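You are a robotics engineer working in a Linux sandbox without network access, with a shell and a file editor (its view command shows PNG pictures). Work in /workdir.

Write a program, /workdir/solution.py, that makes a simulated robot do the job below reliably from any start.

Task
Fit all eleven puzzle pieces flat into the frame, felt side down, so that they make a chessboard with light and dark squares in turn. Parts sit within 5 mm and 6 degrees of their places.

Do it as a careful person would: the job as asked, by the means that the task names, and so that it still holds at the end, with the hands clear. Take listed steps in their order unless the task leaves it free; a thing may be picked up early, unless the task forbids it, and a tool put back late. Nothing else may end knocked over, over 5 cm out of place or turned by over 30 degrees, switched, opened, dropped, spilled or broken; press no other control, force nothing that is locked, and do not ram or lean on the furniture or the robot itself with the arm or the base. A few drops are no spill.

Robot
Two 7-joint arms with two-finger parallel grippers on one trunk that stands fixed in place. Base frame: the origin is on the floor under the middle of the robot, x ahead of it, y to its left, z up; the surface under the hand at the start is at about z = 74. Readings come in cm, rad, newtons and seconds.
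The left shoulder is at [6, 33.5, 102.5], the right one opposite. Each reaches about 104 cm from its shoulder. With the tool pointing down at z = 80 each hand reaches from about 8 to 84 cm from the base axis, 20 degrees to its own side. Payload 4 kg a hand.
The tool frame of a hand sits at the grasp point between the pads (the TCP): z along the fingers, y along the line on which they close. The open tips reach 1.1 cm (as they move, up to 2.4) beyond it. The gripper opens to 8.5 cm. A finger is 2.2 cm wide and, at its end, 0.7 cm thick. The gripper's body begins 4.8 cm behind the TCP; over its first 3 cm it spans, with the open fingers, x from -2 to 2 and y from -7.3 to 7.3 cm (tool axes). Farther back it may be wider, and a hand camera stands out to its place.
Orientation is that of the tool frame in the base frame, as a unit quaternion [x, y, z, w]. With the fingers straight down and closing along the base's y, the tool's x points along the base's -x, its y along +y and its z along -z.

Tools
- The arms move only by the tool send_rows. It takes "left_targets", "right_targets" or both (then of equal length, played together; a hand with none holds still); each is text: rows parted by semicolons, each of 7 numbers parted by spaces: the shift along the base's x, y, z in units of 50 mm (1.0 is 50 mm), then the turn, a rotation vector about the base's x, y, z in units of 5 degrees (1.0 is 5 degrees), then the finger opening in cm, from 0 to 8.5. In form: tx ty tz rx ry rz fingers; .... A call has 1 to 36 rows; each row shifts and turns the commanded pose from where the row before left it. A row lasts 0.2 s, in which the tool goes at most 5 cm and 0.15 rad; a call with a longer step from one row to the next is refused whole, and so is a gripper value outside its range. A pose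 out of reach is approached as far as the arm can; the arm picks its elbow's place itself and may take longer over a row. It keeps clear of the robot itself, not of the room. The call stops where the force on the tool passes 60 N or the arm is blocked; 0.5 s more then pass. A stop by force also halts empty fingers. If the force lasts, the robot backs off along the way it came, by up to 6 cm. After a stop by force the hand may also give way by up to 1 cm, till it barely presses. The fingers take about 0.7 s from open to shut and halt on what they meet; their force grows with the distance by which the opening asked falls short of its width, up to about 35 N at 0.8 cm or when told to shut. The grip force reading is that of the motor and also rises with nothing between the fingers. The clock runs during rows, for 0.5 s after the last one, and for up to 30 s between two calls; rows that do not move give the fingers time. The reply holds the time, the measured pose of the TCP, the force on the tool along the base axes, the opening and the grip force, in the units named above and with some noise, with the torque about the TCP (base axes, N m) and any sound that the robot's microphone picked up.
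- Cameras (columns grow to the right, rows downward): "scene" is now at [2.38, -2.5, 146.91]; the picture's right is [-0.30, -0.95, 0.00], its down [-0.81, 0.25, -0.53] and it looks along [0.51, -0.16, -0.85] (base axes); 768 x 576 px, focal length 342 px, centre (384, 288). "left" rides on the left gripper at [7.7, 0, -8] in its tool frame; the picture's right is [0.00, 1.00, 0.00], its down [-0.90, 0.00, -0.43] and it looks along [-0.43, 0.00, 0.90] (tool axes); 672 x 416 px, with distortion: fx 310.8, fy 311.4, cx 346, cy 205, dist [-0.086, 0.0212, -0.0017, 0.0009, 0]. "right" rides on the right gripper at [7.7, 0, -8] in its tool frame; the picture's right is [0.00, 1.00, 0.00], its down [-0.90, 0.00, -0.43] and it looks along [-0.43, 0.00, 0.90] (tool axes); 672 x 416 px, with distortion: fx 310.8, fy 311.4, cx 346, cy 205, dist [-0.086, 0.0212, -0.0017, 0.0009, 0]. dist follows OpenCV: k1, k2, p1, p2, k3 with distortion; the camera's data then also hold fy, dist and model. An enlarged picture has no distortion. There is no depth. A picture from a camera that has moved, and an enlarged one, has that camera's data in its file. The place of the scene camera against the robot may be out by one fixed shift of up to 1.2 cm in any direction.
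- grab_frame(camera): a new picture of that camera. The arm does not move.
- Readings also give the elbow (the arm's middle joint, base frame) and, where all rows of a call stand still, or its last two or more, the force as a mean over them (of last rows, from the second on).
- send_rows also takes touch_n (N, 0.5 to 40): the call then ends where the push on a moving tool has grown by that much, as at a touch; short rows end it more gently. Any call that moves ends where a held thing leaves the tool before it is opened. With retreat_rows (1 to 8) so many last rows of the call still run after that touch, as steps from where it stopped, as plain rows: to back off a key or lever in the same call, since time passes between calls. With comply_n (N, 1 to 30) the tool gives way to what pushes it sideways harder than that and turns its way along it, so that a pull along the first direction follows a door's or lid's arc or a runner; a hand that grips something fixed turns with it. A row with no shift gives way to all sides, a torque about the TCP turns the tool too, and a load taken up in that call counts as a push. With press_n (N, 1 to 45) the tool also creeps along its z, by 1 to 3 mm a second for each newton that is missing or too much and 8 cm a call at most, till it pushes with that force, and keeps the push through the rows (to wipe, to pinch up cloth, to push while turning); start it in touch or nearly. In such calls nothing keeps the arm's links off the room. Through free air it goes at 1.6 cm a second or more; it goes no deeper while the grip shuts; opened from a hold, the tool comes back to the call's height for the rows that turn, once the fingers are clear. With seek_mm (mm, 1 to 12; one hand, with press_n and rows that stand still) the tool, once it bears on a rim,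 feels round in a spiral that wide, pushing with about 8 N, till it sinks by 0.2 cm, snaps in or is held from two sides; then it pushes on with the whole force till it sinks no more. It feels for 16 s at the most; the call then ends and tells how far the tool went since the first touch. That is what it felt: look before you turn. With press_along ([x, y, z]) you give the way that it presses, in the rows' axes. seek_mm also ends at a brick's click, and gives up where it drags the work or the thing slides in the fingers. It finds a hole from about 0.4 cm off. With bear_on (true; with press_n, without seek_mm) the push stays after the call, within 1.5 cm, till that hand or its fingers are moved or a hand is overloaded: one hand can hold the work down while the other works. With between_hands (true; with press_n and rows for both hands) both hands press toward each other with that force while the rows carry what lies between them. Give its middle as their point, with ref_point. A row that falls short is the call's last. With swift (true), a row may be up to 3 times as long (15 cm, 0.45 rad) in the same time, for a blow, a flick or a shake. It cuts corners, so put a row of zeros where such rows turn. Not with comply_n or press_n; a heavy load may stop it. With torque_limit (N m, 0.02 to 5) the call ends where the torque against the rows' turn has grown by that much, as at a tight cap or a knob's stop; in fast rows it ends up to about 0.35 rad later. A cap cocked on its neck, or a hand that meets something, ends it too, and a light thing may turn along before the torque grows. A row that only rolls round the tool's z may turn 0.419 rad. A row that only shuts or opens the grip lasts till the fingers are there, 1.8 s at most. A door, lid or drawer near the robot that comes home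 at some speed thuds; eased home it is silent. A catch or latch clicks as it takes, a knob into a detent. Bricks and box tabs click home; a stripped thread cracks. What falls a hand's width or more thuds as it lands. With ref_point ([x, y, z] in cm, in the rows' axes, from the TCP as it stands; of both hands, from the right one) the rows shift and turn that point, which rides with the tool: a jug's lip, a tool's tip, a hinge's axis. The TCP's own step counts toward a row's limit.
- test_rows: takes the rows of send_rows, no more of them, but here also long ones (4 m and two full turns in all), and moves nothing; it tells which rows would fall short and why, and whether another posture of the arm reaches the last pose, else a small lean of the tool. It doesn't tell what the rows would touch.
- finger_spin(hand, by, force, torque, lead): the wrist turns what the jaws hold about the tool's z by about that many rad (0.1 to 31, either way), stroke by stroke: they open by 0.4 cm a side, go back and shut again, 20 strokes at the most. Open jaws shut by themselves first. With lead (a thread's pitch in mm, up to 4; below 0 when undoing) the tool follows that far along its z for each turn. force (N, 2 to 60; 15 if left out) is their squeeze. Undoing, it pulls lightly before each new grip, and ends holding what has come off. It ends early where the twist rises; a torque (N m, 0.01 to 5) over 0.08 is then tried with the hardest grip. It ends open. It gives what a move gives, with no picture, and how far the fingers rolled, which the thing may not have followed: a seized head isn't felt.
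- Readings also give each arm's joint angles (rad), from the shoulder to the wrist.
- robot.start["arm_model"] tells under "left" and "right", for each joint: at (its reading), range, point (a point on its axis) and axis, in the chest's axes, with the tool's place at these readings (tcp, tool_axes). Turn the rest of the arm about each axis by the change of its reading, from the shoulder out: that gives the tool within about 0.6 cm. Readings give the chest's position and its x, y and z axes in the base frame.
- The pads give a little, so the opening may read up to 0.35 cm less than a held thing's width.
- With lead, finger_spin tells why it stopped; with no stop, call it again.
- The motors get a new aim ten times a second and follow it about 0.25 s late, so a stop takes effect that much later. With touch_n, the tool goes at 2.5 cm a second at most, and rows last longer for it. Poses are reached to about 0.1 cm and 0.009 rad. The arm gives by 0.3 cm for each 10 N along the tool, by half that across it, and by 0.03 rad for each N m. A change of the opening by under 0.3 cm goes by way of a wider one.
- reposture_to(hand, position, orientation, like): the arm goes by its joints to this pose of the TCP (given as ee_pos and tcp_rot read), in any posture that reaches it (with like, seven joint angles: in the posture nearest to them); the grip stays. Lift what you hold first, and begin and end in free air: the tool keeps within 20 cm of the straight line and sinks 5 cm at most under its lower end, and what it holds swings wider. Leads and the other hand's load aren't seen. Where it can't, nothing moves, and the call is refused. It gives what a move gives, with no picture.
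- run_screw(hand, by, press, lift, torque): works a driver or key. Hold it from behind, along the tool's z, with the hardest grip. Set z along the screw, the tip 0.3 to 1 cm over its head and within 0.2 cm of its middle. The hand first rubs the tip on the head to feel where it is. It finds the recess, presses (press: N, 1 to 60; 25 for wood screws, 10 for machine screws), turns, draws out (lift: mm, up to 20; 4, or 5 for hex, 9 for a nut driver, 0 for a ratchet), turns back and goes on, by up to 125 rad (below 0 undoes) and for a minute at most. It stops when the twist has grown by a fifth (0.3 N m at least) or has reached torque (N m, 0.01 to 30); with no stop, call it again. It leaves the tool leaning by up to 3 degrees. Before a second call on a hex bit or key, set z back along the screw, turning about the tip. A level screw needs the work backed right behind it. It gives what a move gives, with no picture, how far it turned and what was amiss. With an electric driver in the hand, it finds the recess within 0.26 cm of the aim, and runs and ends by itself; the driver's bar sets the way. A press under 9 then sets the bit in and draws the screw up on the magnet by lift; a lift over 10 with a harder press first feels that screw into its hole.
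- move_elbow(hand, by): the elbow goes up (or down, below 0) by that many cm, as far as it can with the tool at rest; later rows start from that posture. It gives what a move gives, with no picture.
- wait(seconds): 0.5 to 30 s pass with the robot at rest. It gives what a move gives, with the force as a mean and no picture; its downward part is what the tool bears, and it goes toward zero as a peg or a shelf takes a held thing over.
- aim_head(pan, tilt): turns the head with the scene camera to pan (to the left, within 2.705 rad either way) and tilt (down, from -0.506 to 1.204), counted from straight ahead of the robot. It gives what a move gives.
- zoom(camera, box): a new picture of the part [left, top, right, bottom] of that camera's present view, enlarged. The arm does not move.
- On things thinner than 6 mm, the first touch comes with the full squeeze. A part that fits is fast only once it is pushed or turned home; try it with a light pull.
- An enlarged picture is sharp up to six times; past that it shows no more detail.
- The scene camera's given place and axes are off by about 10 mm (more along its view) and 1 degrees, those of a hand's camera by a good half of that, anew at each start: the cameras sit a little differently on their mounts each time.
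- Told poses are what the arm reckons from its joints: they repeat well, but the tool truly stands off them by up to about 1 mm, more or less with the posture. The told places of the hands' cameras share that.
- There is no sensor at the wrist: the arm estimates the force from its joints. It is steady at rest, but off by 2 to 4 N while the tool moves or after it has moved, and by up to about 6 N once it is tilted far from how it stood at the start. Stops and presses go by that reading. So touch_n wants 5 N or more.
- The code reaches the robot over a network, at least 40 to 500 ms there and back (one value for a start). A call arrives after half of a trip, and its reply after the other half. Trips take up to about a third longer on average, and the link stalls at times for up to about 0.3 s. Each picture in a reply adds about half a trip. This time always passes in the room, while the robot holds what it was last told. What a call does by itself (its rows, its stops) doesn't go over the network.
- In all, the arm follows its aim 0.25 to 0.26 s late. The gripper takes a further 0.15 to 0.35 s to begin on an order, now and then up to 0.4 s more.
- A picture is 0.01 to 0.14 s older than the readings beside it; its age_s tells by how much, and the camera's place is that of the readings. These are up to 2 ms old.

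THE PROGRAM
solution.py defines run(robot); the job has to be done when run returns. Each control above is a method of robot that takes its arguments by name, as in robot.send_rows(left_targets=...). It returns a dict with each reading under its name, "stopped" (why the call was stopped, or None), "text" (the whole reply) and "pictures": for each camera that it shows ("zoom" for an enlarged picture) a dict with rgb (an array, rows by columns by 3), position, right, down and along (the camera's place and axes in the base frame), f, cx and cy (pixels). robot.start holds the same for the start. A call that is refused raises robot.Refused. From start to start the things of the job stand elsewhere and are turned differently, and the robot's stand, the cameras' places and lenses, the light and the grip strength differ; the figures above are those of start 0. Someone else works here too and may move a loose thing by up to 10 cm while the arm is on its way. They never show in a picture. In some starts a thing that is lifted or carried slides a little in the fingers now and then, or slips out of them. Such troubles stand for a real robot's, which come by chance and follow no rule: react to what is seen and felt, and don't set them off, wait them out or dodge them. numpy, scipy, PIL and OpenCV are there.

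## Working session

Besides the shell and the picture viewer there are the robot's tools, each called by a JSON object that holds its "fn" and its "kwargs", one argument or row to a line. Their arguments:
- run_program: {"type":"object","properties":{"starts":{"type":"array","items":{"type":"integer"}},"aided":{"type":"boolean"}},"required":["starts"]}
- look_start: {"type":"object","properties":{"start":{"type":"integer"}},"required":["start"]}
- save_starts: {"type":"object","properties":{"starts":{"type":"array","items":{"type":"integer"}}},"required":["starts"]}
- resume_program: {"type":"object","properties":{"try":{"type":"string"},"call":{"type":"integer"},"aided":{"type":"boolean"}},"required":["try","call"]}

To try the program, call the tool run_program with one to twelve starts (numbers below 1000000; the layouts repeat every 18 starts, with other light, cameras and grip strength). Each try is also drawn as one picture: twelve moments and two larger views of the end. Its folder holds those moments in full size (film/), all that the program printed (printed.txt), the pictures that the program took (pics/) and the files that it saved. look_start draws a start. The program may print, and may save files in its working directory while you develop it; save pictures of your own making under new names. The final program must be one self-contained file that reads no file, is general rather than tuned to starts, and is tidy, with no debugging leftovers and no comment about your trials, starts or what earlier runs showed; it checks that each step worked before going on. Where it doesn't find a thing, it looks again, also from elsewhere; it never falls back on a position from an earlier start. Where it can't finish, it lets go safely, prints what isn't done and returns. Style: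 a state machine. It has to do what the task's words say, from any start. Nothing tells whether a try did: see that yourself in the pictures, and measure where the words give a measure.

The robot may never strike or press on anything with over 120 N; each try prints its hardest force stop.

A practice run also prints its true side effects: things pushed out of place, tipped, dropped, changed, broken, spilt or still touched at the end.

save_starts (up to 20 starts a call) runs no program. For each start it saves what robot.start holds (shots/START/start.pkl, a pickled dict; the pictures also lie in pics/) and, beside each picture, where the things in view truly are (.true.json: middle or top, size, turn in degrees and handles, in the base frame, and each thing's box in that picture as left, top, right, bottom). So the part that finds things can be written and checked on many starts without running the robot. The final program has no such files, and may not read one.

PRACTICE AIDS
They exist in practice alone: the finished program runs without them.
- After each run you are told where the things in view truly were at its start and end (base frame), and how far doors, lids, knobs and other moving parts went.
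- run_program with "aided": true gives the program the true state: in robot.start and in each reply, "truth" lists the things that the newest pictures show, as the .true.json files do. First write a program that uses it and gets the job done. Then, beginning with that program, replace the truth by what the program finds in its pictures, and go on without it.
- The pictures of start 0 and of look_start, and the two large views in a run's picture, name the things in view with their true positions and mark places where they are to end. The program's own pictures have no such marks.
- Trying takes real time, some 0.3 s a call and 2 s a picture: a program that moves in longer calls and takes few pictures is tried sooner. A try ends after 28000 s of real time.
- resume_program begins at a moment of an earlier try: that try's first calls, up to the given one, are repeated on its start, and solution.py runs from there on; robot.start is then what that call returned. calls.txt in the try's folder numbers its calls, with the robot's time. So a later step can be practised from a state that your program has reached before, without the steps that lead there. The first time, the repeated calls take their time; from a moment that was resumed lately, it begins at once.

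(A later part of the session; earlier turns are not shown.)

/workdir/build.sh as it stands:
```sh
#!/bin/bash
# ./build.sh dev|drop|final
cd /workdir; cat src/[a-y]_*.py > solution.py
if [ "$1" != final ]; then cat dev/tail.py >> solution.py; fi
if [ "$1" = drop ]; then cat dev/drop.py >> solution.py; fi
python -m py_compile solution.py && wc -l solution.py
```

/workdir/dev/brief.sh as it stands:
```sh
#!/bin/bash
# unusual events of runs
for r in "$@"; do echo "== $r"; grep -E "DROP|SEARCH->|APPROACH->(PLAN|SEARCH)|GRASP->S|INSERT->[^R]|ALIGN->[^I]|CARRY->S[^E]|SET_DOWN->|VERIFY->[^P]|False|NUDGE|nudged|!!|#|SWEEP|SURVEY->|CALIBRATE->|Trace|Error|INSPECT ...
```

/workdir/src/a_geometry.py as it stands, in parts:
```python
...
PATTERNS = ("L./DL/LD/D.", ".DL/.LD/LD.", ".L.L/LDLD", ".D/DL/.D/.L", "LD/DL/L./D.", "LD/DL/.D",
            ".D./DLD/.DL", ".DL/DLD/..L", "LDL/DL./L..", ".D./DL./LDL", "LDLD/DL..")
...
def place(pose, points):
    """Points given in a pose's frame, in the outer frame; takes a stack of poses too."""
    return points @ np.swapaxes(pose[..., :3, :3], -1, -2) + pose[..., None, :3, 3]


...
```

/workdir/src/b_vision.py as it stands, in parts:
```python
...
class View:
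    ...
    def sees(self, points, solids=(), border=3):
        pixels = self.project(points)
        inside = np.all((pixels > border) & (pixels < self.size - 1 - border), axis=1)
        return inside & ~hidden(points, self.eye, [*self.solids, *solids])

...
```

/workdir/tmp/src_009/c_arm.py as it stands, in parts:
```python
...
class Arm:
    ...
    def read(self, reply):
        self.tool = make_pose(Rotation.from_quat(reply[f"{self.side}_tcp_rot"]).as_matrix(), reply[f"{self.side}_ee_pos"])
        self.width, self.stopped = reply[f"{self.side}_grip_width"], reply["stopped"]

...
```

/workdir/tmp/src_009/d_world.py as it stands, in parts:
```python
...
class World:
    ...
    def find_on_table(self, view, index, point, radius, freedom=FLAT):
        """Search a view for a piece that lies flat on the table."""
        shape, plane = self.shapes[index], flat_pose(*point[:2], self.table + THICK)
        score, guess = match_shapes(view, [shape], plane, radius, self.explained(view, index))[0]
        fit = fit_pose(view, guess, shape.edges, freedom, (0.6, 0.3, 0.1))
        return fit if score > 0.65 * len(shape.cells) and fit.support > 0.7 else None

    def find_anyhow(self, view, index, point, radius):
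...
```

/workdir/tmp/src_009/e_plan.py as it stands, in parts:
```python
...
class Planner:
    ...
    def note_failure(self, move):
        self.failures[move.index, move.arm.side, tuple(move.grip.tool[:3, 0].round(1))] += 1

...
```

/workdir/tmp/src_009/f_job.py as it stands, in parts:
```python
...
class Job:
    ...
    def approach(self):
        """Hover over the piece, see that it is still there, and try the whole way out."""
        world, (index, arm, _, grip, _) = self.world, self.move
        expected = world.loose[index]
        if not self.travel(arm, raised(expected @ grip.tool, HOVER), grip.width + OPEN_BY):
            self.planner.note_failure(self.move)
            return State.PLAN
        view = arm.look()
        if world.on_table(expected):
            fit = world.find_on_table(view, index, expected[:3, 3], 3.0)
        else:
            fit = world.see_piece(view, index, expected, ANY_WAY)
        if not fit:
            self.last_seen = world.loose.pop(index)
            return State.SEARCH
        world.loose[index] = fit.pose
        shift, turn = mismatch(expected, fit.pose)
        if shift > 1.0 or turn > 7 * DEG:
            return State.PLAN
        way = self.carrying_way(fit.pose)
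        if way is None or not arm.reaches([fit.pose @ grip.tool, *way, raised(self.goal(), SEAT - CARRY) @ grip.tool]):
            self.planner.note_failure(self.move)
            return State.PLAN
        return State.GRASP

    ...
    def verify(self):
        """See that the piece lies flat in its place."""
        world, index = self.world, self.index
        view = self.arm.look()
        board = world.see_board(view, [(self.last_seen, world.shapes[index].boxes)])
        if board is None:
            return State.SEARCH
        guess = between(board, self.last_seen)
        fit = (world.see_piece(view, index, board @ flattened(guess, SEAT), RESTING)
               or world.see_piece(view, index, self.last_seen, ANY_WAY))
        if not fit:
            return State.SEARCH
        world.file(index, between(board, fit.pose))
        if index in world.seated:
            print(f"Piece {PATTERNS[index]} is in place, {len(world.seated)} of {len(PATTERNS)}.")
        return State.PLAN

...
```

View /workdir/tmp/a.png

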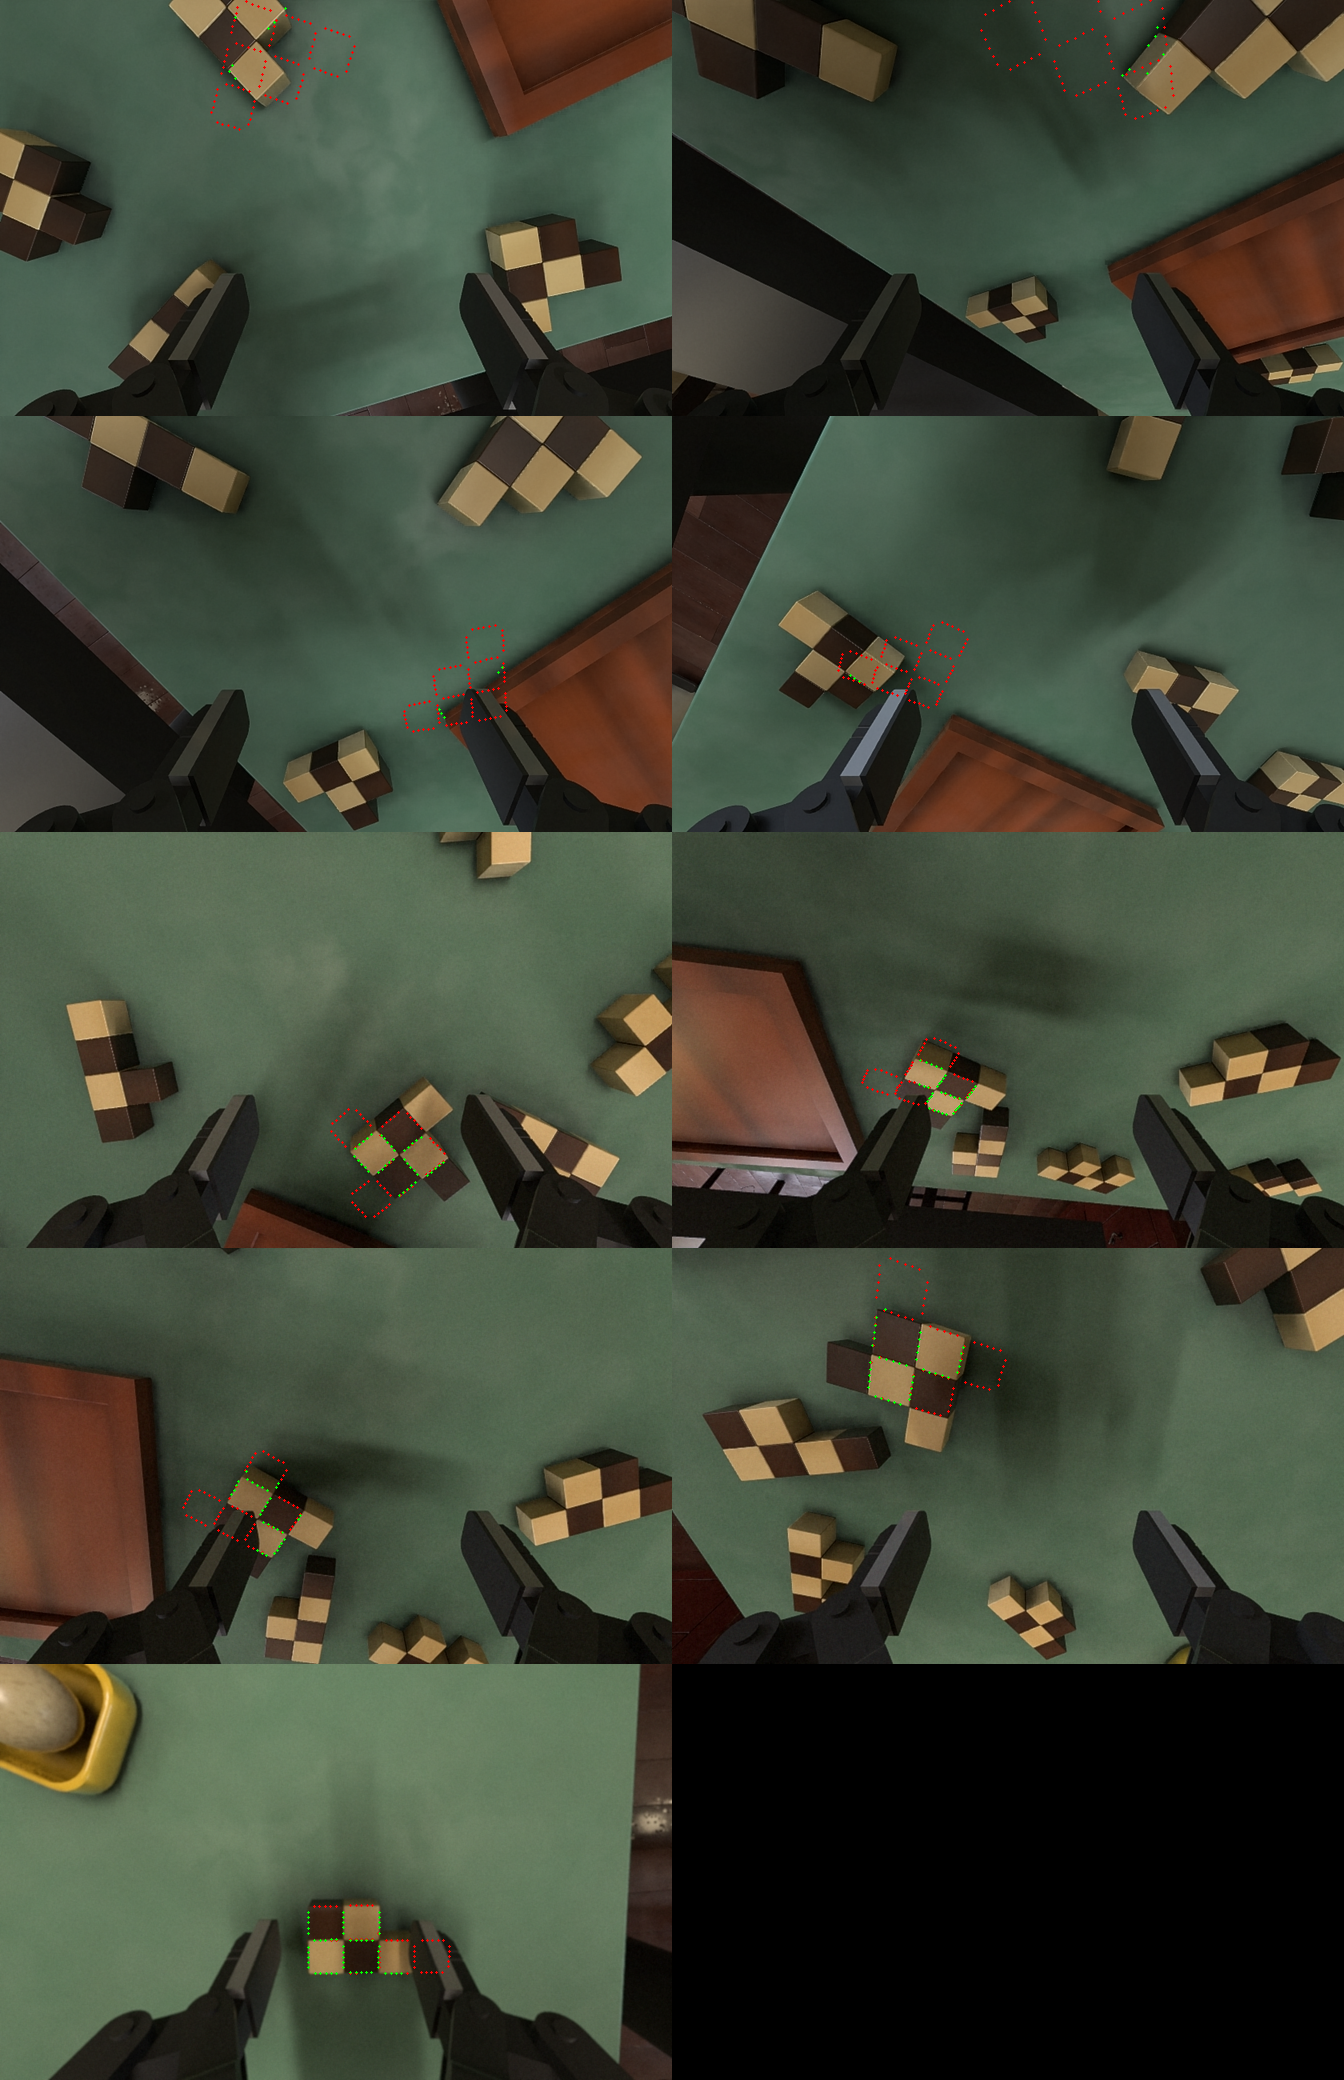

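```bash
cd /workdir && python - <<'EOF'
p='src/d_world.py'; s=open(p).read()
s=s.replace('''        return fit if score > 0.65 * len(shape.cells) and fit.support > 0.7 else None
''','''        shown = view.sees(place(fit.pose, shape.tops))
        return fit if shown.sum() >= 4 and score > np.where(shown, 0.65, -0.3).sum() and fit.support > 0.7 else None
''')
open(p,'w').write(s)
p='src/f_job.py'; s=open(p).read()
s=s.replace('''        if not fit:
            self.last_seen = world.loose.pop(index)
''','''        if not fit:
            self.planner.note_failure(self.move)
            self.last_seen = world.loose.pop(index)
''')
s=s.replace('''        if index in world.seated:
            print(f"Piece {PATTERNS[index]} is in place, {len(world.seated)} of {len(PATTERNS)}.")
''','''        print(f"{len(world.seated)} of {len(PATTERNS)} pieces lie in their places.")
''')
open(p,'w').write(s)
EOF
./build.sh dev
```

```text
1806 solution.py
```

{"fn": "run_program", "kwargs": {
  "starts": [28,29,30,31,32,33,34,35]
}}

```text
start 28: the program ran to its end; ended at 582 s after 426 calls; force stops 0; side effects: none; picture: runs/010_start28/film.png
truly, at the start (base frame, cm): puzzle frame middle [44.2, -8.7, 74.8], turned -90.0 degrees; puzzle piece middle [28.1, -8.0, 74.9], turned -136.0 degrees; puzzle piece middle [30.9, -39.3, 74.9], turned 14.0 degrees; puzzle piece middle [37.7, -26.1, 74.9], turned -96.0 degrees; puzzle piece middle [25.1, 8.3, 74.9], turned 107.0 degrees; puzzle piece middle [51.0, -27.3, 74.9], turned 164.0 degrees; puzzle piece middle [59.7, 31.2, 74.9], turned -40.0 degrees; puzzle piece middle [42.6, 16.7, 74.9], turned -99.0 degrees; puzzle piece middle [28.6, -24.6, 74.9], turned 136.0 degrees; puzzle piece middle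 [53.2, 11.2, 74.9], turned 68.0 degrees; puzzle piece middle [27.1, 23.7, 74.9], turned -14.0 degrees; puzzle piece middle [35.0, 8.6, 74.9], turned -87.0 degrees; trackball ball middle [46.0, -37.7, 76.5], turned 167.0 degrees; small dish middle [46.0, -37.7, 75.1], turned -101.0 degrees
truly, at the end (base frame, cm): puzzle frame middle [44.3, -8.7, 74.8], turned -90.0 degrees; puzzle piece middle [48.3, -14.8, 75.7], turned 90.0 degrees; puzzle piece middle [49.3, -11.7, 75.7], turned 91.0 degrees; puzzle piece middle [50.4, -6.6, 75.7], turned 90.0 degrees; puzzle piece middle [48.3, -2.6, 75.7], turned 90.0 degrees; puzzle piece middle [46.2, -4.6, 75.7], turned 90.0 degrees; puzzle piece middle [45.3, -8.7, 75.7], turned 90.0 degrees; puzzle piece middle [43.3, -13.6, 75.7], turned 90.0 degrees; puzzle piece middle [41.2, -3.7, 75.7], turned 90.0 degrees; puzzle piece middle [39.4, -13.7, 75.7], turned 90.0 degrees; puzzle piece middle [39.3, -9.7, 75.7], turned 90.0 degrees; puzzle piece middle [38.2, -4.7, 75.7], turned 90.0 degrees; new gear middle [39.7, -61.0, 76.0], turned -90.0 degrees; trackball ball middle [46.0, -37.7, 76.5], turned 167.0 degrees; small dish middle [46.0, -37.7, 75.1], turned -101.0 degrees; gear holder middle [39.7, -65.0, 75.0], turned -90.0 degrees
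1 of 11 pieces lie in their places.
2 of 11 pieces lie in their places.
Piece LD/DL/L./D. slipped in the fingers or out of them.
3 of 11 pieces lie in their places.
4 of 11 pieces lie in their places.
5 of 11 pieces lie in their places.
6 of 11 pieces lie in their places.
7 of 11 pieces lie in their places.
Piece .D./DLD/.DL slipped in the fingers or out of them.
8 of 11 pieces lie in their places.
Piece L./DL/LD/D. slipped in the fingers or out of them.
9 of 11 pieces lie in their places.
10 of 11 pieces lie in their places.
11 of 11 pieces lie in their places.
All eleven pieces lie in the frame.

start 29: the program ran to its end; ended at 665 s after 390 calls; force stops 0; side effects: none; picture: runs/010_start29/film.png
truly, at the start (base frame, cm): puzzle frame middle [72.1, -15.2, 74.8], turned -85.0 degrees; puzzle piece middle [78.7, -34.4, 74.9], turned 136.0 degrees; puzzle piece middle [53.7, -52.2, 74.9], turned -159.0 degrees; puzzle piece middle [68.6, -33.1, 74.9], turned -146.0 degrees; puzzle piece middle [75.0, 15.5, 74.9], turned -155.0 degrees; puzzle piece middle [54.8, -27.1, 74.9], turned 90.0 degrees; puzzle piece middle [68.8, 5.3, 74.9], turned -51.0 degrees; puzzle piece middle [53.5, 15.9, 74.9], turned 178.0 degrees; puzzle piece middle [51.5, -36.2, 74.9], turned -22.0 degrees; puzzle piece middle [64.4, 22.4, 74.9], turned 118.0 degrees; puzzle piece middle [50.2, -10.4, 74.9], turned -93.0 degrees; puzzle piece middle [85.5, 1.4, 74.9], turned -8.0 degrees; trackball ball middle [70.7, -45.3, 76.5], turned 166.0 degrees; small dish middle [70.7, -45.3, 75.1], turned -102.0 degrees
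truly, at the end (base frame, cm): puzzle frame middle [72.1, -15.2, 74.8], turned -85.0 degrees; puzzle piece middle [66.4, -19.7, 75.7], turned 5.0 degrees; puzzle piece middle [69.4, -20.5, 75.7], turned 5.0 degrees; puzzle piece middle [74.7, -21.1, 75.7], turned 5.0 degrees; puzzle piece middle [78.5, -18.8, 75.7], turned 5.0 degrees; puzzle piece middle [76.3, -16.9, 75.7], turned 4.0 degrees; puzzle piece middle [72.3, -16.2, 75.7], turned 4.0 degrees; puzzle piece middle [67.0, -14.7, 75.7], turned 4.0 degrees; puzzle piece middle [76.9, -11.8, 75.7], turned 4.0 degrees; puzzle piece middle [66.8, -10.7, 75.7], turned 4.0 degrees; puzzle piece middle [70.8, -10.3, 75.7], turned 5.0 degrees; puzzle piece middle [75.7, -8.9, 75.7], turned 5.0 degrees; gear cover middle [54.7, -70.0, 75.3], turned -90.0 degrees; new gear middle [64.7, -66.0, 76.0], turned -90.0 degrees; trackball ball middle [70.7, -45.3, 76.5], turned 166.0 degrees
1 of 11 pieces lie in their places.
2 of 11 pieces lie in their places.
3 of 11 pieces lie in their places.
4 of 11 pieces lie in their places.
5 of 11 pieces lie in their places.
6 of 11 pieces lie in their places.
7 of 11 pieces lie in their places.
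8 of 11 pieces lie in their places.
9 of 11 pieces lie in their places.
10 of 11 pieces lie in their places.
11 of 11 pieces lie in their places.
All eleven pieces lie in the frame.

start 30: the program ran to its end; ended at 610 s after 386 calls; force stops 0; side effects: none; picture: runs/010_start30/film.png
truly, at the start (base frame, cm): puzzle frame middle [66.7, -7.2, 74.8], turned 131.0 degrees; puzzle piece middle [37.1, -33.1, 74.9], turned -26.0 degrees; puzzle piece middle [49.6, -36.9, 74.9], turned -59.0 degrees; puzzle piece middle [74.8, -26.9, 74.9], turned -18.0 degrees; puzzle piece middle [38.9, -5.1, 74.9], turned 14.0 degrees; puzzle piece middle [46.7, -14.7, 74.9], turned -62.0 degrees; puzzle piece middle [59.6, 14.3, 74.9], turned 120.0 degrees; puzzle piece middle [63.3, 27.9, 74.9], turned 9.0 degrees; puzzle piece middle [36.8, -50.5, 74.9], turned 21.0 degrees; puzzle piece middle [40.6, 29.5, 74.9], turned -18.0 degrees; puzzle piece middle [34.8, -17.3, 74.9], turned -175.0 degrees; puzzle piece middle [79.1, 12.9, 74.9], turned 101.0 degrees
truly, at the end (base frame, cm): puzzle frame middle [66.7, -7.1, 74.8], turned 130.0 degrees; puzzle piece middle [64.7, -14.1, 75.7], turned 40.0 degrees; puzzle piece middle [67.7, -13.0, 75.7], turned 41.0 degrees; puzzle piece middle [72.2, -10.4, 75.7], turned 40.0 degrees; puzzle piece middle [74.0, -6.3, 75.7], turned 40.0 degrees; puzzle piece middle [71.2, -6.0, 75.7], turned 41.0 degrees; puzzle piece middle [67.5, -7.9, 75.7], turned 40.0 degrees; puzzle piece middle [62.2, -9.6, 75.7], turned 40.0 degrees; puzzle piece middle [68.6, -1.5, 75.7], turned 40.0 degrees; puzzle piece middle [59.6, -6.5, 75.7], turned 40.0 degrees; puzzle piece middle [62.7, -3.8, 75.7], turned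 40.0 degrees; puzzle piece middle [65.9, 0.1, 75.7], turned 40.0 degrees; new gear middle [49.7, -61.0, 76.0], turned -90.0 degrees; gear cover middle [39.7, -65.0, 75.3], turned -90.0 degrees; gear holder middle [49.7, -65.0, 75.0], turned -90.0 degrees; output gear middle [49.7, -69.0, 76.9], turned -90.0 degrees
1 of 11 pieces lie in their places.
2 of 11 pieces lie in their places.
3 of 11 pieces lie in their places.
4 of 11 pieces lie in their places.
5 of 11 pieces lie in their places.
6 of 11 pieces lie in their places.
7 of 11 pieces lie in their places.
8 of 11 pieces lie in their places.
9 of 11 pieces lie in their places.
10 of 11 pieces lie in their places.
11 of 11 pieces lie in their places.
All eleven pieces lie in the frame.

start 31: the program ran to its end; ended at 549 s after 404 calls; force stops 0; side effects: none; picture: runs/010_start31/film.png
truly, at the start (base frame, cm): puzzle frame middle [43.7, -7.0, 74.8], turned -90.0 degrees; puzzle piece middle [36.8, -27.3, 74.9], turned 8.0 degrees; puzzle piece middle [32.0, -48.6, 74.9], turned 158.0 degrees; puzzle piece middle [49.6, -33.5, 74.9], turned 175.0 degrees; puzzle piece middle [59.9, 19.2, 74.9], turned 44.0 degrees; puzzle piece middle [22.9, -41.8, 74.9], turned 175.0 degrees; puzzle piece middle [27.9, 20.2, 74.9], turned 150.0 degrees; puzzle piece middle [23.1, 32.0, 74.9], turned -31.0 degrees; puzzle piece middle [63.9, -13.6, 74.9], turned 72.0 degrees; puzzle piece middle [56.1, 30.9, 74.9], turned 23.0 degrees; puzzle piece middle [28.4, 5.3, 74.9], turned 58.0 degrees; puzzle piece middle [50.8, 10.7, 74.9], turned -2.0 degrees; trackball ball middle [46.1, -46.5, 76.5], turned 147.0 degrees; small dish middle [46.1, -46.5, 75.1], turned -121.0 degrees
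truly, at the end (base frame, cm): puzzle frame middle [43.7, -7.0, 74.8], turned -90.0 degrees; puzzle piece middle [39.7, -0.9, 75.7], turned -90.0 degrees; puzzle piece middle [38.7, -3.9, 75.7], turned -91.0 degrees; puzzle piece middle [37.6, -9.0, 75.7], turned -90.0 degrees; puzzle piece middle [39.7, -13.0, 75.7], turned -90.0 degrees; puzzle piece middle [41.7, -11.1, 75.7], turned -91.0 degrees; puzzle piece middle [42.6, -7.0, 75.7], turned -91.0 degrees; puzzle piece middle [44.7, -2.0, 75.7], turned -90.0 degrees; puzzle piece middle [46.7, -12.1, 75.7], turned -90.0 degrees; puzzle piece middle [48.8, -2.0, 75.7], turned -91.0 degrees; puzzle piece middle [48.7, -6.1, 75.7], turned -90.0 degrees; puzzle piece middle [49.8, -11.1, 75.7], turned -90.0 degrees; trackball ball middle [46.1, -46.5, 76.5], turned 147.0 degrees; small dish middle [46.1, -46.5, 75.1], turned -121.0 degrees; new gear middle [39.7, -61.0, 76.0], turned -90.0 degrees; gear holder middle [39.7, -65.0, 75.0], turned -90.0 degrees
1 of 11 pieces lie in their places.
2 of 11 pieces lie in their places.
3 of 11 pieces lie in their places.
4 of 11 pieces lie in their places.
5 of 11 pieces lie in their places.
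Piece LDLD/DL.. slipped in the fingers or out of them.
6 of 11 pieces lie in their places.
7 of 11 pieces lie in their places.
8 of 11 pieces lie in their places.
9 of 11 pieces lie in their places.
10 of 11 pieces lie in their places.
11 of 11 pieces lie in their places.
All eleven pieces lie in the frame.

start 32: the program ran to its end; ended at 527 s after 364 calls; force stops 0; side effects: none; picture: runs/010_start32/film.png
truly, at the start (base frame, cm): puzzle frame middle [64.3, -9.7, 74.8], turned -94.0 degrees; puzzle piece middle [72.9, -29.8, 74.9], turned -81.0 degrees; puzzle piece middle [45.6, -49.6, 74.9], turned 109.0 degrees; puzzle piece middle [60.6, -37.6, 74.9], turned -148.0 degrees; puzzle piece middle [74.5, 8.0, 74.9], turned -174.0 degrees; puzzle piece middle [47.5, -41.0, 74.9], turned -98.0 degrees; puzzle piece middle [50.9, 11.5, 74.9], turned -171.0 degrees; puzzle piece middle [64.0, 20.1, 74.9], turned -91.0 degrees; puzzle piece middle [55.1, -54.9, 74.9], turned -154.0 degrees; puzzle piece middle [50.9, 22.2, 74.9], turned 112.0 degrees; puzzle piece middle [61.4, 9.6, 74.9], turned 165.0 degrees; puzzle piece middle [46.3, -0.9, 74.9], turned -140.0 degrees; trackball ball middle [70.9, -46.5, 76.5], turned 173.0 degrees; small dish middle [70.9, -46.5, 75.1], turned -95.0 degrees; new gear middle [59.7, -66.0, 76.0], turned -90.0 degrees
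truly, at the end (base frame, cm): puzzle frame middle [64.4, -9.7, 74.8], turned -94.0 degrees; puzzle piece middle [70.7, -6.2, 75.7], turned 176.0 degrees; puzzle piece middle [67.8, -5.0, 75.7], turned 176.0 degrees; puzzle piece middle [62.8, -3.6, 75.7], turned 176.0 degrees; puzzle piece middle [58.6, -5.3, 75.7], turned 176.0 degrees; puzzle piece middle [60.5, -7.4, 75.7], turned 176.0 degrees; puzzle piece middle [64.5, -8.8, 75.7], turned 176.0 degrees; puzzle piece middle [69.3, -11.2, 75.7], turned 175.0 degrees; puzzle piece middle [59.1, -12.5, 75.7], turned 176.0 degrees; puzzle piece middle [69.0, -15.2, 75.7], turned 175.0 degrees; puzzle piece middle [64.9, -14.9, 75.7], turned 175.0 degrees; puzzle piece middle [59.9, -15.5, 75.7], turned 176.0 degrees; gear cover middle [49.7, -70.0, 75.3], turned -90.0 degrees; new gear middle [59.7, -66.0, 76.0], turned -90.0 degrees; gear holder middle [59.7, -70.0, 75.0], turned -90.0 degrees; trackball ball middle [70.9, -46.5, 76.5], turned 173.0 degrees
1 of 11 pieces lie in their places.
2 of 11 pieces lie in their places.
3 of 11 pieces lie in their places.
4 of 11 pieces lie in their places.
5 of 11 pieces lie in their places.
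6 of 11 pieces lie in their places.
7 of 11 pieces lie in their places.
8 of 11 pieces lie in their places.
9 of 11 pieces lie in their places.
10 of 11 pieces lie in their places.
11 of 11 pieces lie in their places.
All eleven pieces lie in the frame.

start 33: the program ran to its end; ended at 469 s after 354 calls; force stops 0; side effects: none; picture: runs/010_start33/film.png
truly, at the start (base frame, cm): puzzle frame middle [65.5, -15.9, 74.8], turned 88.0 degrees; puzzle piece middle [72.9, -37.3, 74.9], turned -86.0 degrees; puzzle piece middle [54.7, -62.6, 74.9], turned 32.0 degrees; puzzle piece middle [58.6, -32.1, 74.9], turned 7.0 degrees; puzzle piece middle [53.0, 2.0, 74.9], turned 58.0 degrees; puzzle piece middle [58.6, -42.2, 74.9], turned -117.0 degrees; puzzle piece middle [59.5, 10.8, 74.9], turned 81.0 degrees; puzzle piece middle [75.3, 5.9, 74.9], turned 103.0 degrees; puzzle piece middle [58.9, -51.5, 74.9], turned 100.0 degrees; puzzle piece middle [77.4, 21.1, 74.9], turned 153.0 degrees; puzzle piece middle [49.7, -13.5, 74.9], turned -94.0 degrees; puzzle piece middle [86.1, -25.0, 74.9], turned 5.0 degrees
truly, at the end (base frame, cm): puzzle frame middle [65.6, -15.9, 74.8], turned 88.0 degrees; puzzle piece middle [59.4, -19.6, 75.7], turned -2.0 degrees; puzzle piece middle [62.3, -20.8, 75.7], turned -3.0 degrees; puzzle piece middle [67.4, -22.0, 75.7], turned -2.0 degrees; puzzle piece middle [71.5, -20.1, 75.7], turned -2.0 degrees; puzzle piece middle [69.6, -18.1, 75.7], turned -2.0 degrees; puzzle piece middle [65.6, -17.0, 75.7], turned -2.0 degrees; puzzle piece middle [60.6, -14.6, 75.7], turned -3.0 degrees; puzzle piece middle [70.7, -13.0, 75.7], turned -2.0 degrees; puzzle piece middle [60.7, -10.7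, 75.7], turned -2.0 degrees; puzzle piece middle [64.8, -10.8, 75.7], turned -2.0 degrees; puzzle piece middle [69.8, -10.0, 75.7], turned -2.0 degrees; gear cover middle [54.7, -75.0, 75.3], turned -90.0 degrees
1 of 11 pieces lie in their places.
2 of 11 pieces lie in their places.
3 of 11 pieces lie in their places.
4 of 11 pieces lie in their places.
5 of 11 pieces lie in their places.
6 of 11 pieces lie in their places.
7 of 11 pieces lie in their places.
8 of 11 pieces lie in their places.
9 of 11 pieces lie in their places.
10 of 11 pieces lie in their places.
11 of 11 pieces lie in their places.
All eleven pieces lie in the frame.

start 34: the program ran to its end; ended at 613 s after 419 calls; force stops 0; side effects: none; picture: runs/010_start34/film.png
truly, at the start (base frame, cm): puzzle frame middle [59.5, -7.0, 74.8], turned 106.0 degrees; puzzle piece middle [78.4, -24.8, 74.9], turned 52.0 degrees; puzzle piece middle [53.4, -48.9, 74.9], turned -120.0 degrees; puzzle piece middle [39.0, -24.8, 74.9], turned -96.0 degrees; puzzle piece middle [41.8, 13.4, 74.9], turned -15.0 degrees; puzzle piece middle [49.6, -29.6, 74.9], turned -57.0 degrees; puzzle piece middle [52.0, 16.3, 74.9], turned -28.0 degrees; puzzle piece middle [61.4, 12.5, 74.9], turned 81.0 degrees; puzzle piece middle [37.4, -41.2, 74.9], turned 38.0 degrees; puzzle piece middle [70.7, 24.7, 74.9], turned -78.0 degrees; puzzle piece middle [36.3, -0.5, 74.9], turned -178.0 degrees; puzzle piece middle [37.8, -13.5, 74.9], turned 52.0 degrees; trackball ball middle [64.5, -42.6, 76.5], turned 155.0 degrees; small dish middle [64.5, -42.6, 75.1], turned -113.0 degrees
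truly, at the end (base frame, cm): puzzle frame middle [59.5, -7.0, 74.8], turned 106.0 degrees; puzzle piece middle [54.7, -12.5, 75.7], turned 16.0 degrees; puzzle piece middle [57.8, -12.7, 75.7], turned 16.0 degrees; puzzle piece middle [63.1, -12.2, 75.7], turned 17.0 degrees; puzzle piece middle [66.4, -9.2, 75.7], turned 16.0 degrees; puzzle piece middle [63.9, -7.8, 75.7], turned 16.0 degrees; puzzle piece middle [59.7, -8.0, 75.7], turned 16.0 degrees; puzzle piece middle [54.4, -7.4, 75.7], turned 15.0 degrees; puzzle piece middle [63.4, -2.7, 75.7], turned 16.0 degrees; puzzle piece middle [53.3, -3.6, 75.7], turned 16.0 degrees; puzzle piece middle [57.2, -2.5, 75.7], turned 16.0 degrees; puzzle piece middle [61.6, -0.1, 75.7], turned 16.0 degrees; new gear middle [49.7, -61.0, 76.0], turned -90.0 degrees; gear cover middle [39.7, -65.0, 75.3], turned -90.0 degrees; gear holder middle [49.7, -65.0, 75.0], turned -90.0 degrees; output gear middle [49.7, -69.0, 76.9], turned -90.0 degrees
1 of 11 pieces lie in their places.
Piece .DL/.LD/LD. slipped in the fingers or out of them.
2 of 11 pieces lie in their places.
3 of 11 pieces lie in their places.
Piece .DL/DLD/..L slipped in the fingers or out of them.
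4 of 11 pieces lie in their places.
5 of 11 pieces lie in their places.
6 of 11 pieces lie in their places.
7 of 11 pieces lie in their places.
8 of 11 pieces lie in their places.
Piece LD/DL/L./D. slipped in the fingers or out of them.
9 of 11 pieces lie in their places.
10 of 11 pieces lie in their places.
11 of 11 pieces lie in their places.
All eleven pieces lie in the frame.

start 35: the program ran to its end; ended at 487 s after 342 calls; force stops 0; side effects: none; picture: runs/010_start35/film.png
truly, at the start (base frame, cm): puzzle frame middle [54.1, -17.3, 74.8], turned 2.0 degrees; puzzle piece middle [77.1, -15.9, 74.9], turned -38.0 degrees; puzzle piece middle [71.2, -29.1, 74.9], turned 162.0 degrees; puzzle piece middle [56.0, -34.2, 74.9], turned 177.0 degrees; puzzle piece middle [59.0, 11.5, 74.9], turned -126.0 degrees; puzzle piece middle [48.0, -43.3, 74.9], turned -31.0 degrees; puzzle piece middle [78.0, 21.9, 74.9], turned -154.0 degrees; puzzle piece middle [48.6, 25.3, 74.9], turned 166.0 degrees; puzzle piece middle [48.7, -59.0, 74.9], turned -111.0 degrees; puzzle piece middle [80.4, 10.7, 74.9], turned 114.0 degrees; puzzle piece middle [44.4, 15.1, 74.9], turned 63.0 degrees; puzzle piece middle [49.4, 0.4, 74.9], turned -146.0 degrees; trackball ball middle [61.2, -43.7, 76.5], turned -152.0 degrees; small dish middle [61.2, -43.7, 75.1], turned -60.0 degrees; new gear middle [59.7, -66.0, 76.0], turned -90.0 degrees; gear cover middle [49.7, -70.0, 75.3], turned -90.0 degrees
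truly, at the end (base frame, cm): puzzle frame middle [54.2, -17.3, 74.8], turned 2.0 degrees; puzzle piece middle [60.1, -13.1, 75.7], turned -178.0 degrees; puzzle piece middle [57.1, -12.2, 75.7], turned -177.0 degrees; puzzle piece middle [51.9, -11.4, 75.7], turned -178.0 degrees; puzzle piece middle [48.0, -13.5, 75.7], turned -179.0 degrees; puzzle piece middle [50.1, -15.5, 75.7], turned -178.0 degrees; puzzle piece middle [54.1, -16.4, 75.7], turned -179.0 degrees; puzzle piece middle [59.3, -18.3, 75.7], turned -178.0 degrees; puzzle piece middle [49.2, -20.6, 75.7], turned -178.0 degrees; puzzle piece middle [59.4, -22.3, 75.7], turned -178.0 degrees; puzzle piece middle [55.3, -22.4, 75.7], turned -178.0 degrees; puzzle piece middle [50.4, -23.5, 75.7], turned -178.0 degrees; trackball ball middle [61.2, -43.7, 76.5], turned -152.0 degrees; gear cover middle [49.7, -70.0, 75.3], turned -90.0 degrees; small dish middle [61.2, -43.7, 75.1], turned -60.0 degrees; new gear middle [59.7, -66.0, 76.0], turned -90.0 degrees
1 of 11 pieces lie in their places.
2 of 11 pieces lie in their places.
3 of 11 pieces lie in their places.
4 of 11 pieces lie in their places.
5 of 11 pieces lie in their places.
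6 of 11 pieces lie in their places.
7 of 11 pieces lie in their places.
8 of 11 pieces lie in their places.
9 of 11 pieces lie in their places.
10 of 11 pieces lie in their places.
11 of 11 pieces lie in their places.
All eleven pieces lie in the frame.
```

```bash
cd /workdir; for r in 28 29 30 31 32 33 34 35; do echo -n "$r: "; awk '/PLAN->APPROACH/{p=$7; d=substr($12,5)} /best alone/{g=$NF} /INSERT->/{printf "%s(%s%s)%s ", p, g, (d>0)?",d" d:"", ($1 ~ /RELEASE/)?"":"X"}' runs/010_start$r/dev_log.txt; echo; done; dev/brief.sh 010_start{28,29,30,31,32,33,34,35} | grep -v "file.*False" | grep -vE "^(CALIBRATE->FIND|SURVEY->PLAN.*missing \[\]|SURVEY->CAL.*missing \[\]|INSPECT->DONE)" | cut -c1-110
```

```text
28: 10(0.215,d0.00) 7(0.139,d0.00) 4(0.218,d0.00) 3(0.022,d0.00) 2(0.019,d0.00) 5(0.215,d0.00) 9(0.096,d0.00) 6(0.080,d0.00) 0(0.084,d0.00) 1(0.097,d0.90) 8(0.068,d0.90) 
29: 0(0.215,d0.00) 1(0.082,d0.00) 3(0.215,d0.00) 7(0.215,d0.00) 2(0.086,d0.00) 10(0.087,d0.05) 9(0.216,d0.00) 5(0.083,d0.00) 4(0.040,d0.90) 8(0.055,d0.00) 6(0.087,d0.90) 
30: 0(0.215,d0.00) 1(0.089,d0.00) 3(0.215,d0.00) 2(0.064,d0.00) 10(0.215,d0.00) 7(0.084,d0.00) 8(0.220,d0.00) 9(0.135,d0.05) 5(0.165,d0.00) 4(0.050,d0.90) 6(0.089,d0.90) 
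31: 0(0.215,d0.00) 1(0.118,d0.00) 3(0.215,d0.00) 2(0.051,d0.00) 7(0.210,d0.00) 10(0.038,d0.00) 9(0.215,d0.00) 5(0.065,d0.00) 4(0.064,d0.90) 8(0.067,d0.00) 6(0.063,d0.90) 
32: 0(0.215,d0.00) 1(0.093,d0.00) 10(0.215,d0.00) 8(0.220,d0.00) 9(0.138,d0.00) 7(0.043,d0.00) 3(0.144,d0.00) 2(0.074,d0.00) 5(0.113,d0.00) 4(0.090,d0.90) 6(0.084,d0.90) 
33: 0(0.215,d0.00) 1(0.137,d0.00) 10(0.215,d0.00) 7(0.062,d0.00) 3(0.098,d0.00) 2(0.041,d0.00) 8(0.220,d0.00) 9(0.148,d0.20) 5(0.134,d0.00) 4(0.088,d0.90) 6(0.086,d0.90) 
34: 0(0.215,d0.00) 1(0.047,d0.00) 10(0.215,d0.00) 7(0.071,d0.00)X 9(0.207,d0.00) 3(0.137,d0.00) 2(0.084,d0.00) 5(0.088,d0.00) 4(0.047,d0.90) 8(0.004,d0.00) 6(0.039,d0.90) 
35: 0(0.215,d0.00) 1(0.074,d0.00) 2(0.086,d0.00) 10(0.215,d0.00) 8(0.220,d0.00) 9(0.129,d0.00) 7(0.072,d0.00) 3(0.051,d0.00) 5(0.092,d0.00) 4(0.079,d0.90) 6(0.083,d0.90) 
== 010_start28
CALIBRATE->CALIBRATE 9-28 table 73.980 [-0.09 0.89 0.79 -0.21 -0.11 -0.13] [0. 0. 0. 0. 0. 0.]
 # 135 send_rows z80.20 F [-0.4, 1.9, -0.7] g 2.64 stopped in row 8 (right hand): left
CARRY->SLIPPED 134-135 
SEARCH->PLAN 138-140 (49.26 -21.69 76.08 y152.3 s3.7) 
 # 302 send_rows z79.98 F [0.8, 2.3, 0.4] g 4.63 stopped in row 12 (right hand): left
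CARRY->SLIPPED 301-302 
SEARCH->PLAN 305-307 (43.02 10.34 75.78 y-135.0 s0.0) 
GRASP->SLIPPED 342-345 width 2.64
SEARCH->PLAN 348-350 (26.08 -9.85 75.78 y-134.7 s0.0) 
PLAN->INSPECT 422-421 
== 010_start29
CALIBRATE->CALIBRATE 10-29 table 73.990 [-0.37 -0.45 -0.42 -0.12 0.42 0.23] [0. 0. 0. 0. 0. 0.]
APPROACH->SEARCH 64-66 
SEARCH->PLAN 67-69 (84.30 -41.88 75.80 y134.5 s0.0) 
SET_DOWN->PLAN 137-141 (57.55 3.47 75.80 y-40.0 s0.0) 
PLAN->INSPECT 386-385 
== 010_start30
CALIBRATE->CALIBRATE 11-30 table 73.980 [-0.53 0.24 0.55 -0.5 -0.18 -0.35] [0. 0. 0. 0. 0. 0.]
APPROACH->SEARCH 94-98 
SEARCH->PLAN 99-101 (49.20 -43.00 75.78 y-65.7 s0.0) 
SET_DOWN->PLAN 219-223 (42.50 -32.53 75.78 y20.2 s0.0) 
PLAN->INSPECT 382-381 
== 010_start31
CALIBRATE->CALIBRATE 11-30 table 73.940 [-0.77 0.19 -0.2 -0.39 -0.35 0.08] [0. 0. 0. 0. 0. 0.]
APPROACH->PLAN 94-98 (31.92 -48.52 75.78 y157.9 s0.0) 
APPROACH->SEARCH 125-129 
SEARCH->PLAN 130-132 (52.46 21.46 75.78 y44.6 s0.0) 
APPROACH->PLAN 159-163 (49.55 -33.44 75.78 y174.7 s0.0) 
GRASP->SLIPPED 224-230 width 2.62
SEARCH->PLAN 233-235 (50.66 10.75 75.78 y-2.4 s0.0) 
APPROACH->PLAN 315-319 (22.95 -41.81 75.78 y175.3 s0.0) 
PLAN->INSPECT 400-399 
== 010_start32
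CALIBRATE->CALIBRATE 11-30 table 73.980 [ 0.29 0.06 -0.69 0.42 -0.08 0.32] [0. 0. 0. 0. 0. 0.]
APPROACH->SEARCH 226-230 
SEARCH->PLAN 231-233 (74.58 7.98 75.78 y-174.3 s0.0) 
PLAN->INSPECT 360-359 
== 010_start33
CALIBRATE->CALIBRATE 10-29 table 74.010 [ 0.03 -0.12 -0.01 -0.58 -0.49 0.02] [0. 0. 0. 0. 0. 0.]
PLAN->INSPECT 350-349 
== 010_start34
CALIBRATE->CALIBRATE 10-29 table 73.960 [ 0.27 0.76 -0.49 -0.17 0.14 -0.1 ] [0. 0. 0. 0. 0. 0.]
 # 104 send_rows z83.09 F [-2.7, 1.5, -1.2] g 4.65 stopped in row 17 (right hand): left
CARRY->SLIPPED 102-104 
SEARCH->PLAN 107-109 (55.89 -23.72 75.75 y-31.7 s0.0) 
 # 188 send_rows z78.98 F [0.1, 2.7, 4.3] g 4.67 stopped in row 17 (left hand): touch
INSERT->SLIPPED 188-188 
SEARCH->PLAN 191-193 (63.04 -3.06 76.24 y12.5 s3.2) 
PLAN->NUDGE 194-193 piece 7
 nudged 7 [-0.56 -0.31 -3.2d z-0.32 s3.2] -> [-0.00 +0.00 +0.0d z-0.32 s3.2]
 # 197 send_rows z79.02 F [-0.3, 0.9, 0.5] g 3.8 stopped in row 9 (left hand): touch
NUDGE->VERIFY 194-199 
 # 325 send_rows z80.85 F [-2.1, 1.1, 1.1] g 2.65 stopped in row 11 (right hand): left
CARRY->SLIPPED 324-325 
SEARCH->PLAN 328-330 (59.28 -13.79 78.21 y-2.3 s8.3) 
APPROACH->PLAN 331-333 (59.28 -13.75 78.34 y-2.1 s0.4) 
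PLAN->INSPECT 415-414 
== 010_start35
CALIBRATE->CALIBRATE 11-30 table 74.030 [-0.19 0.59 -0.91 0.41 0.51 0.25] [0. 0. 0. 0. 0. 0.]
PLAN->INSPECT 338-337 
```

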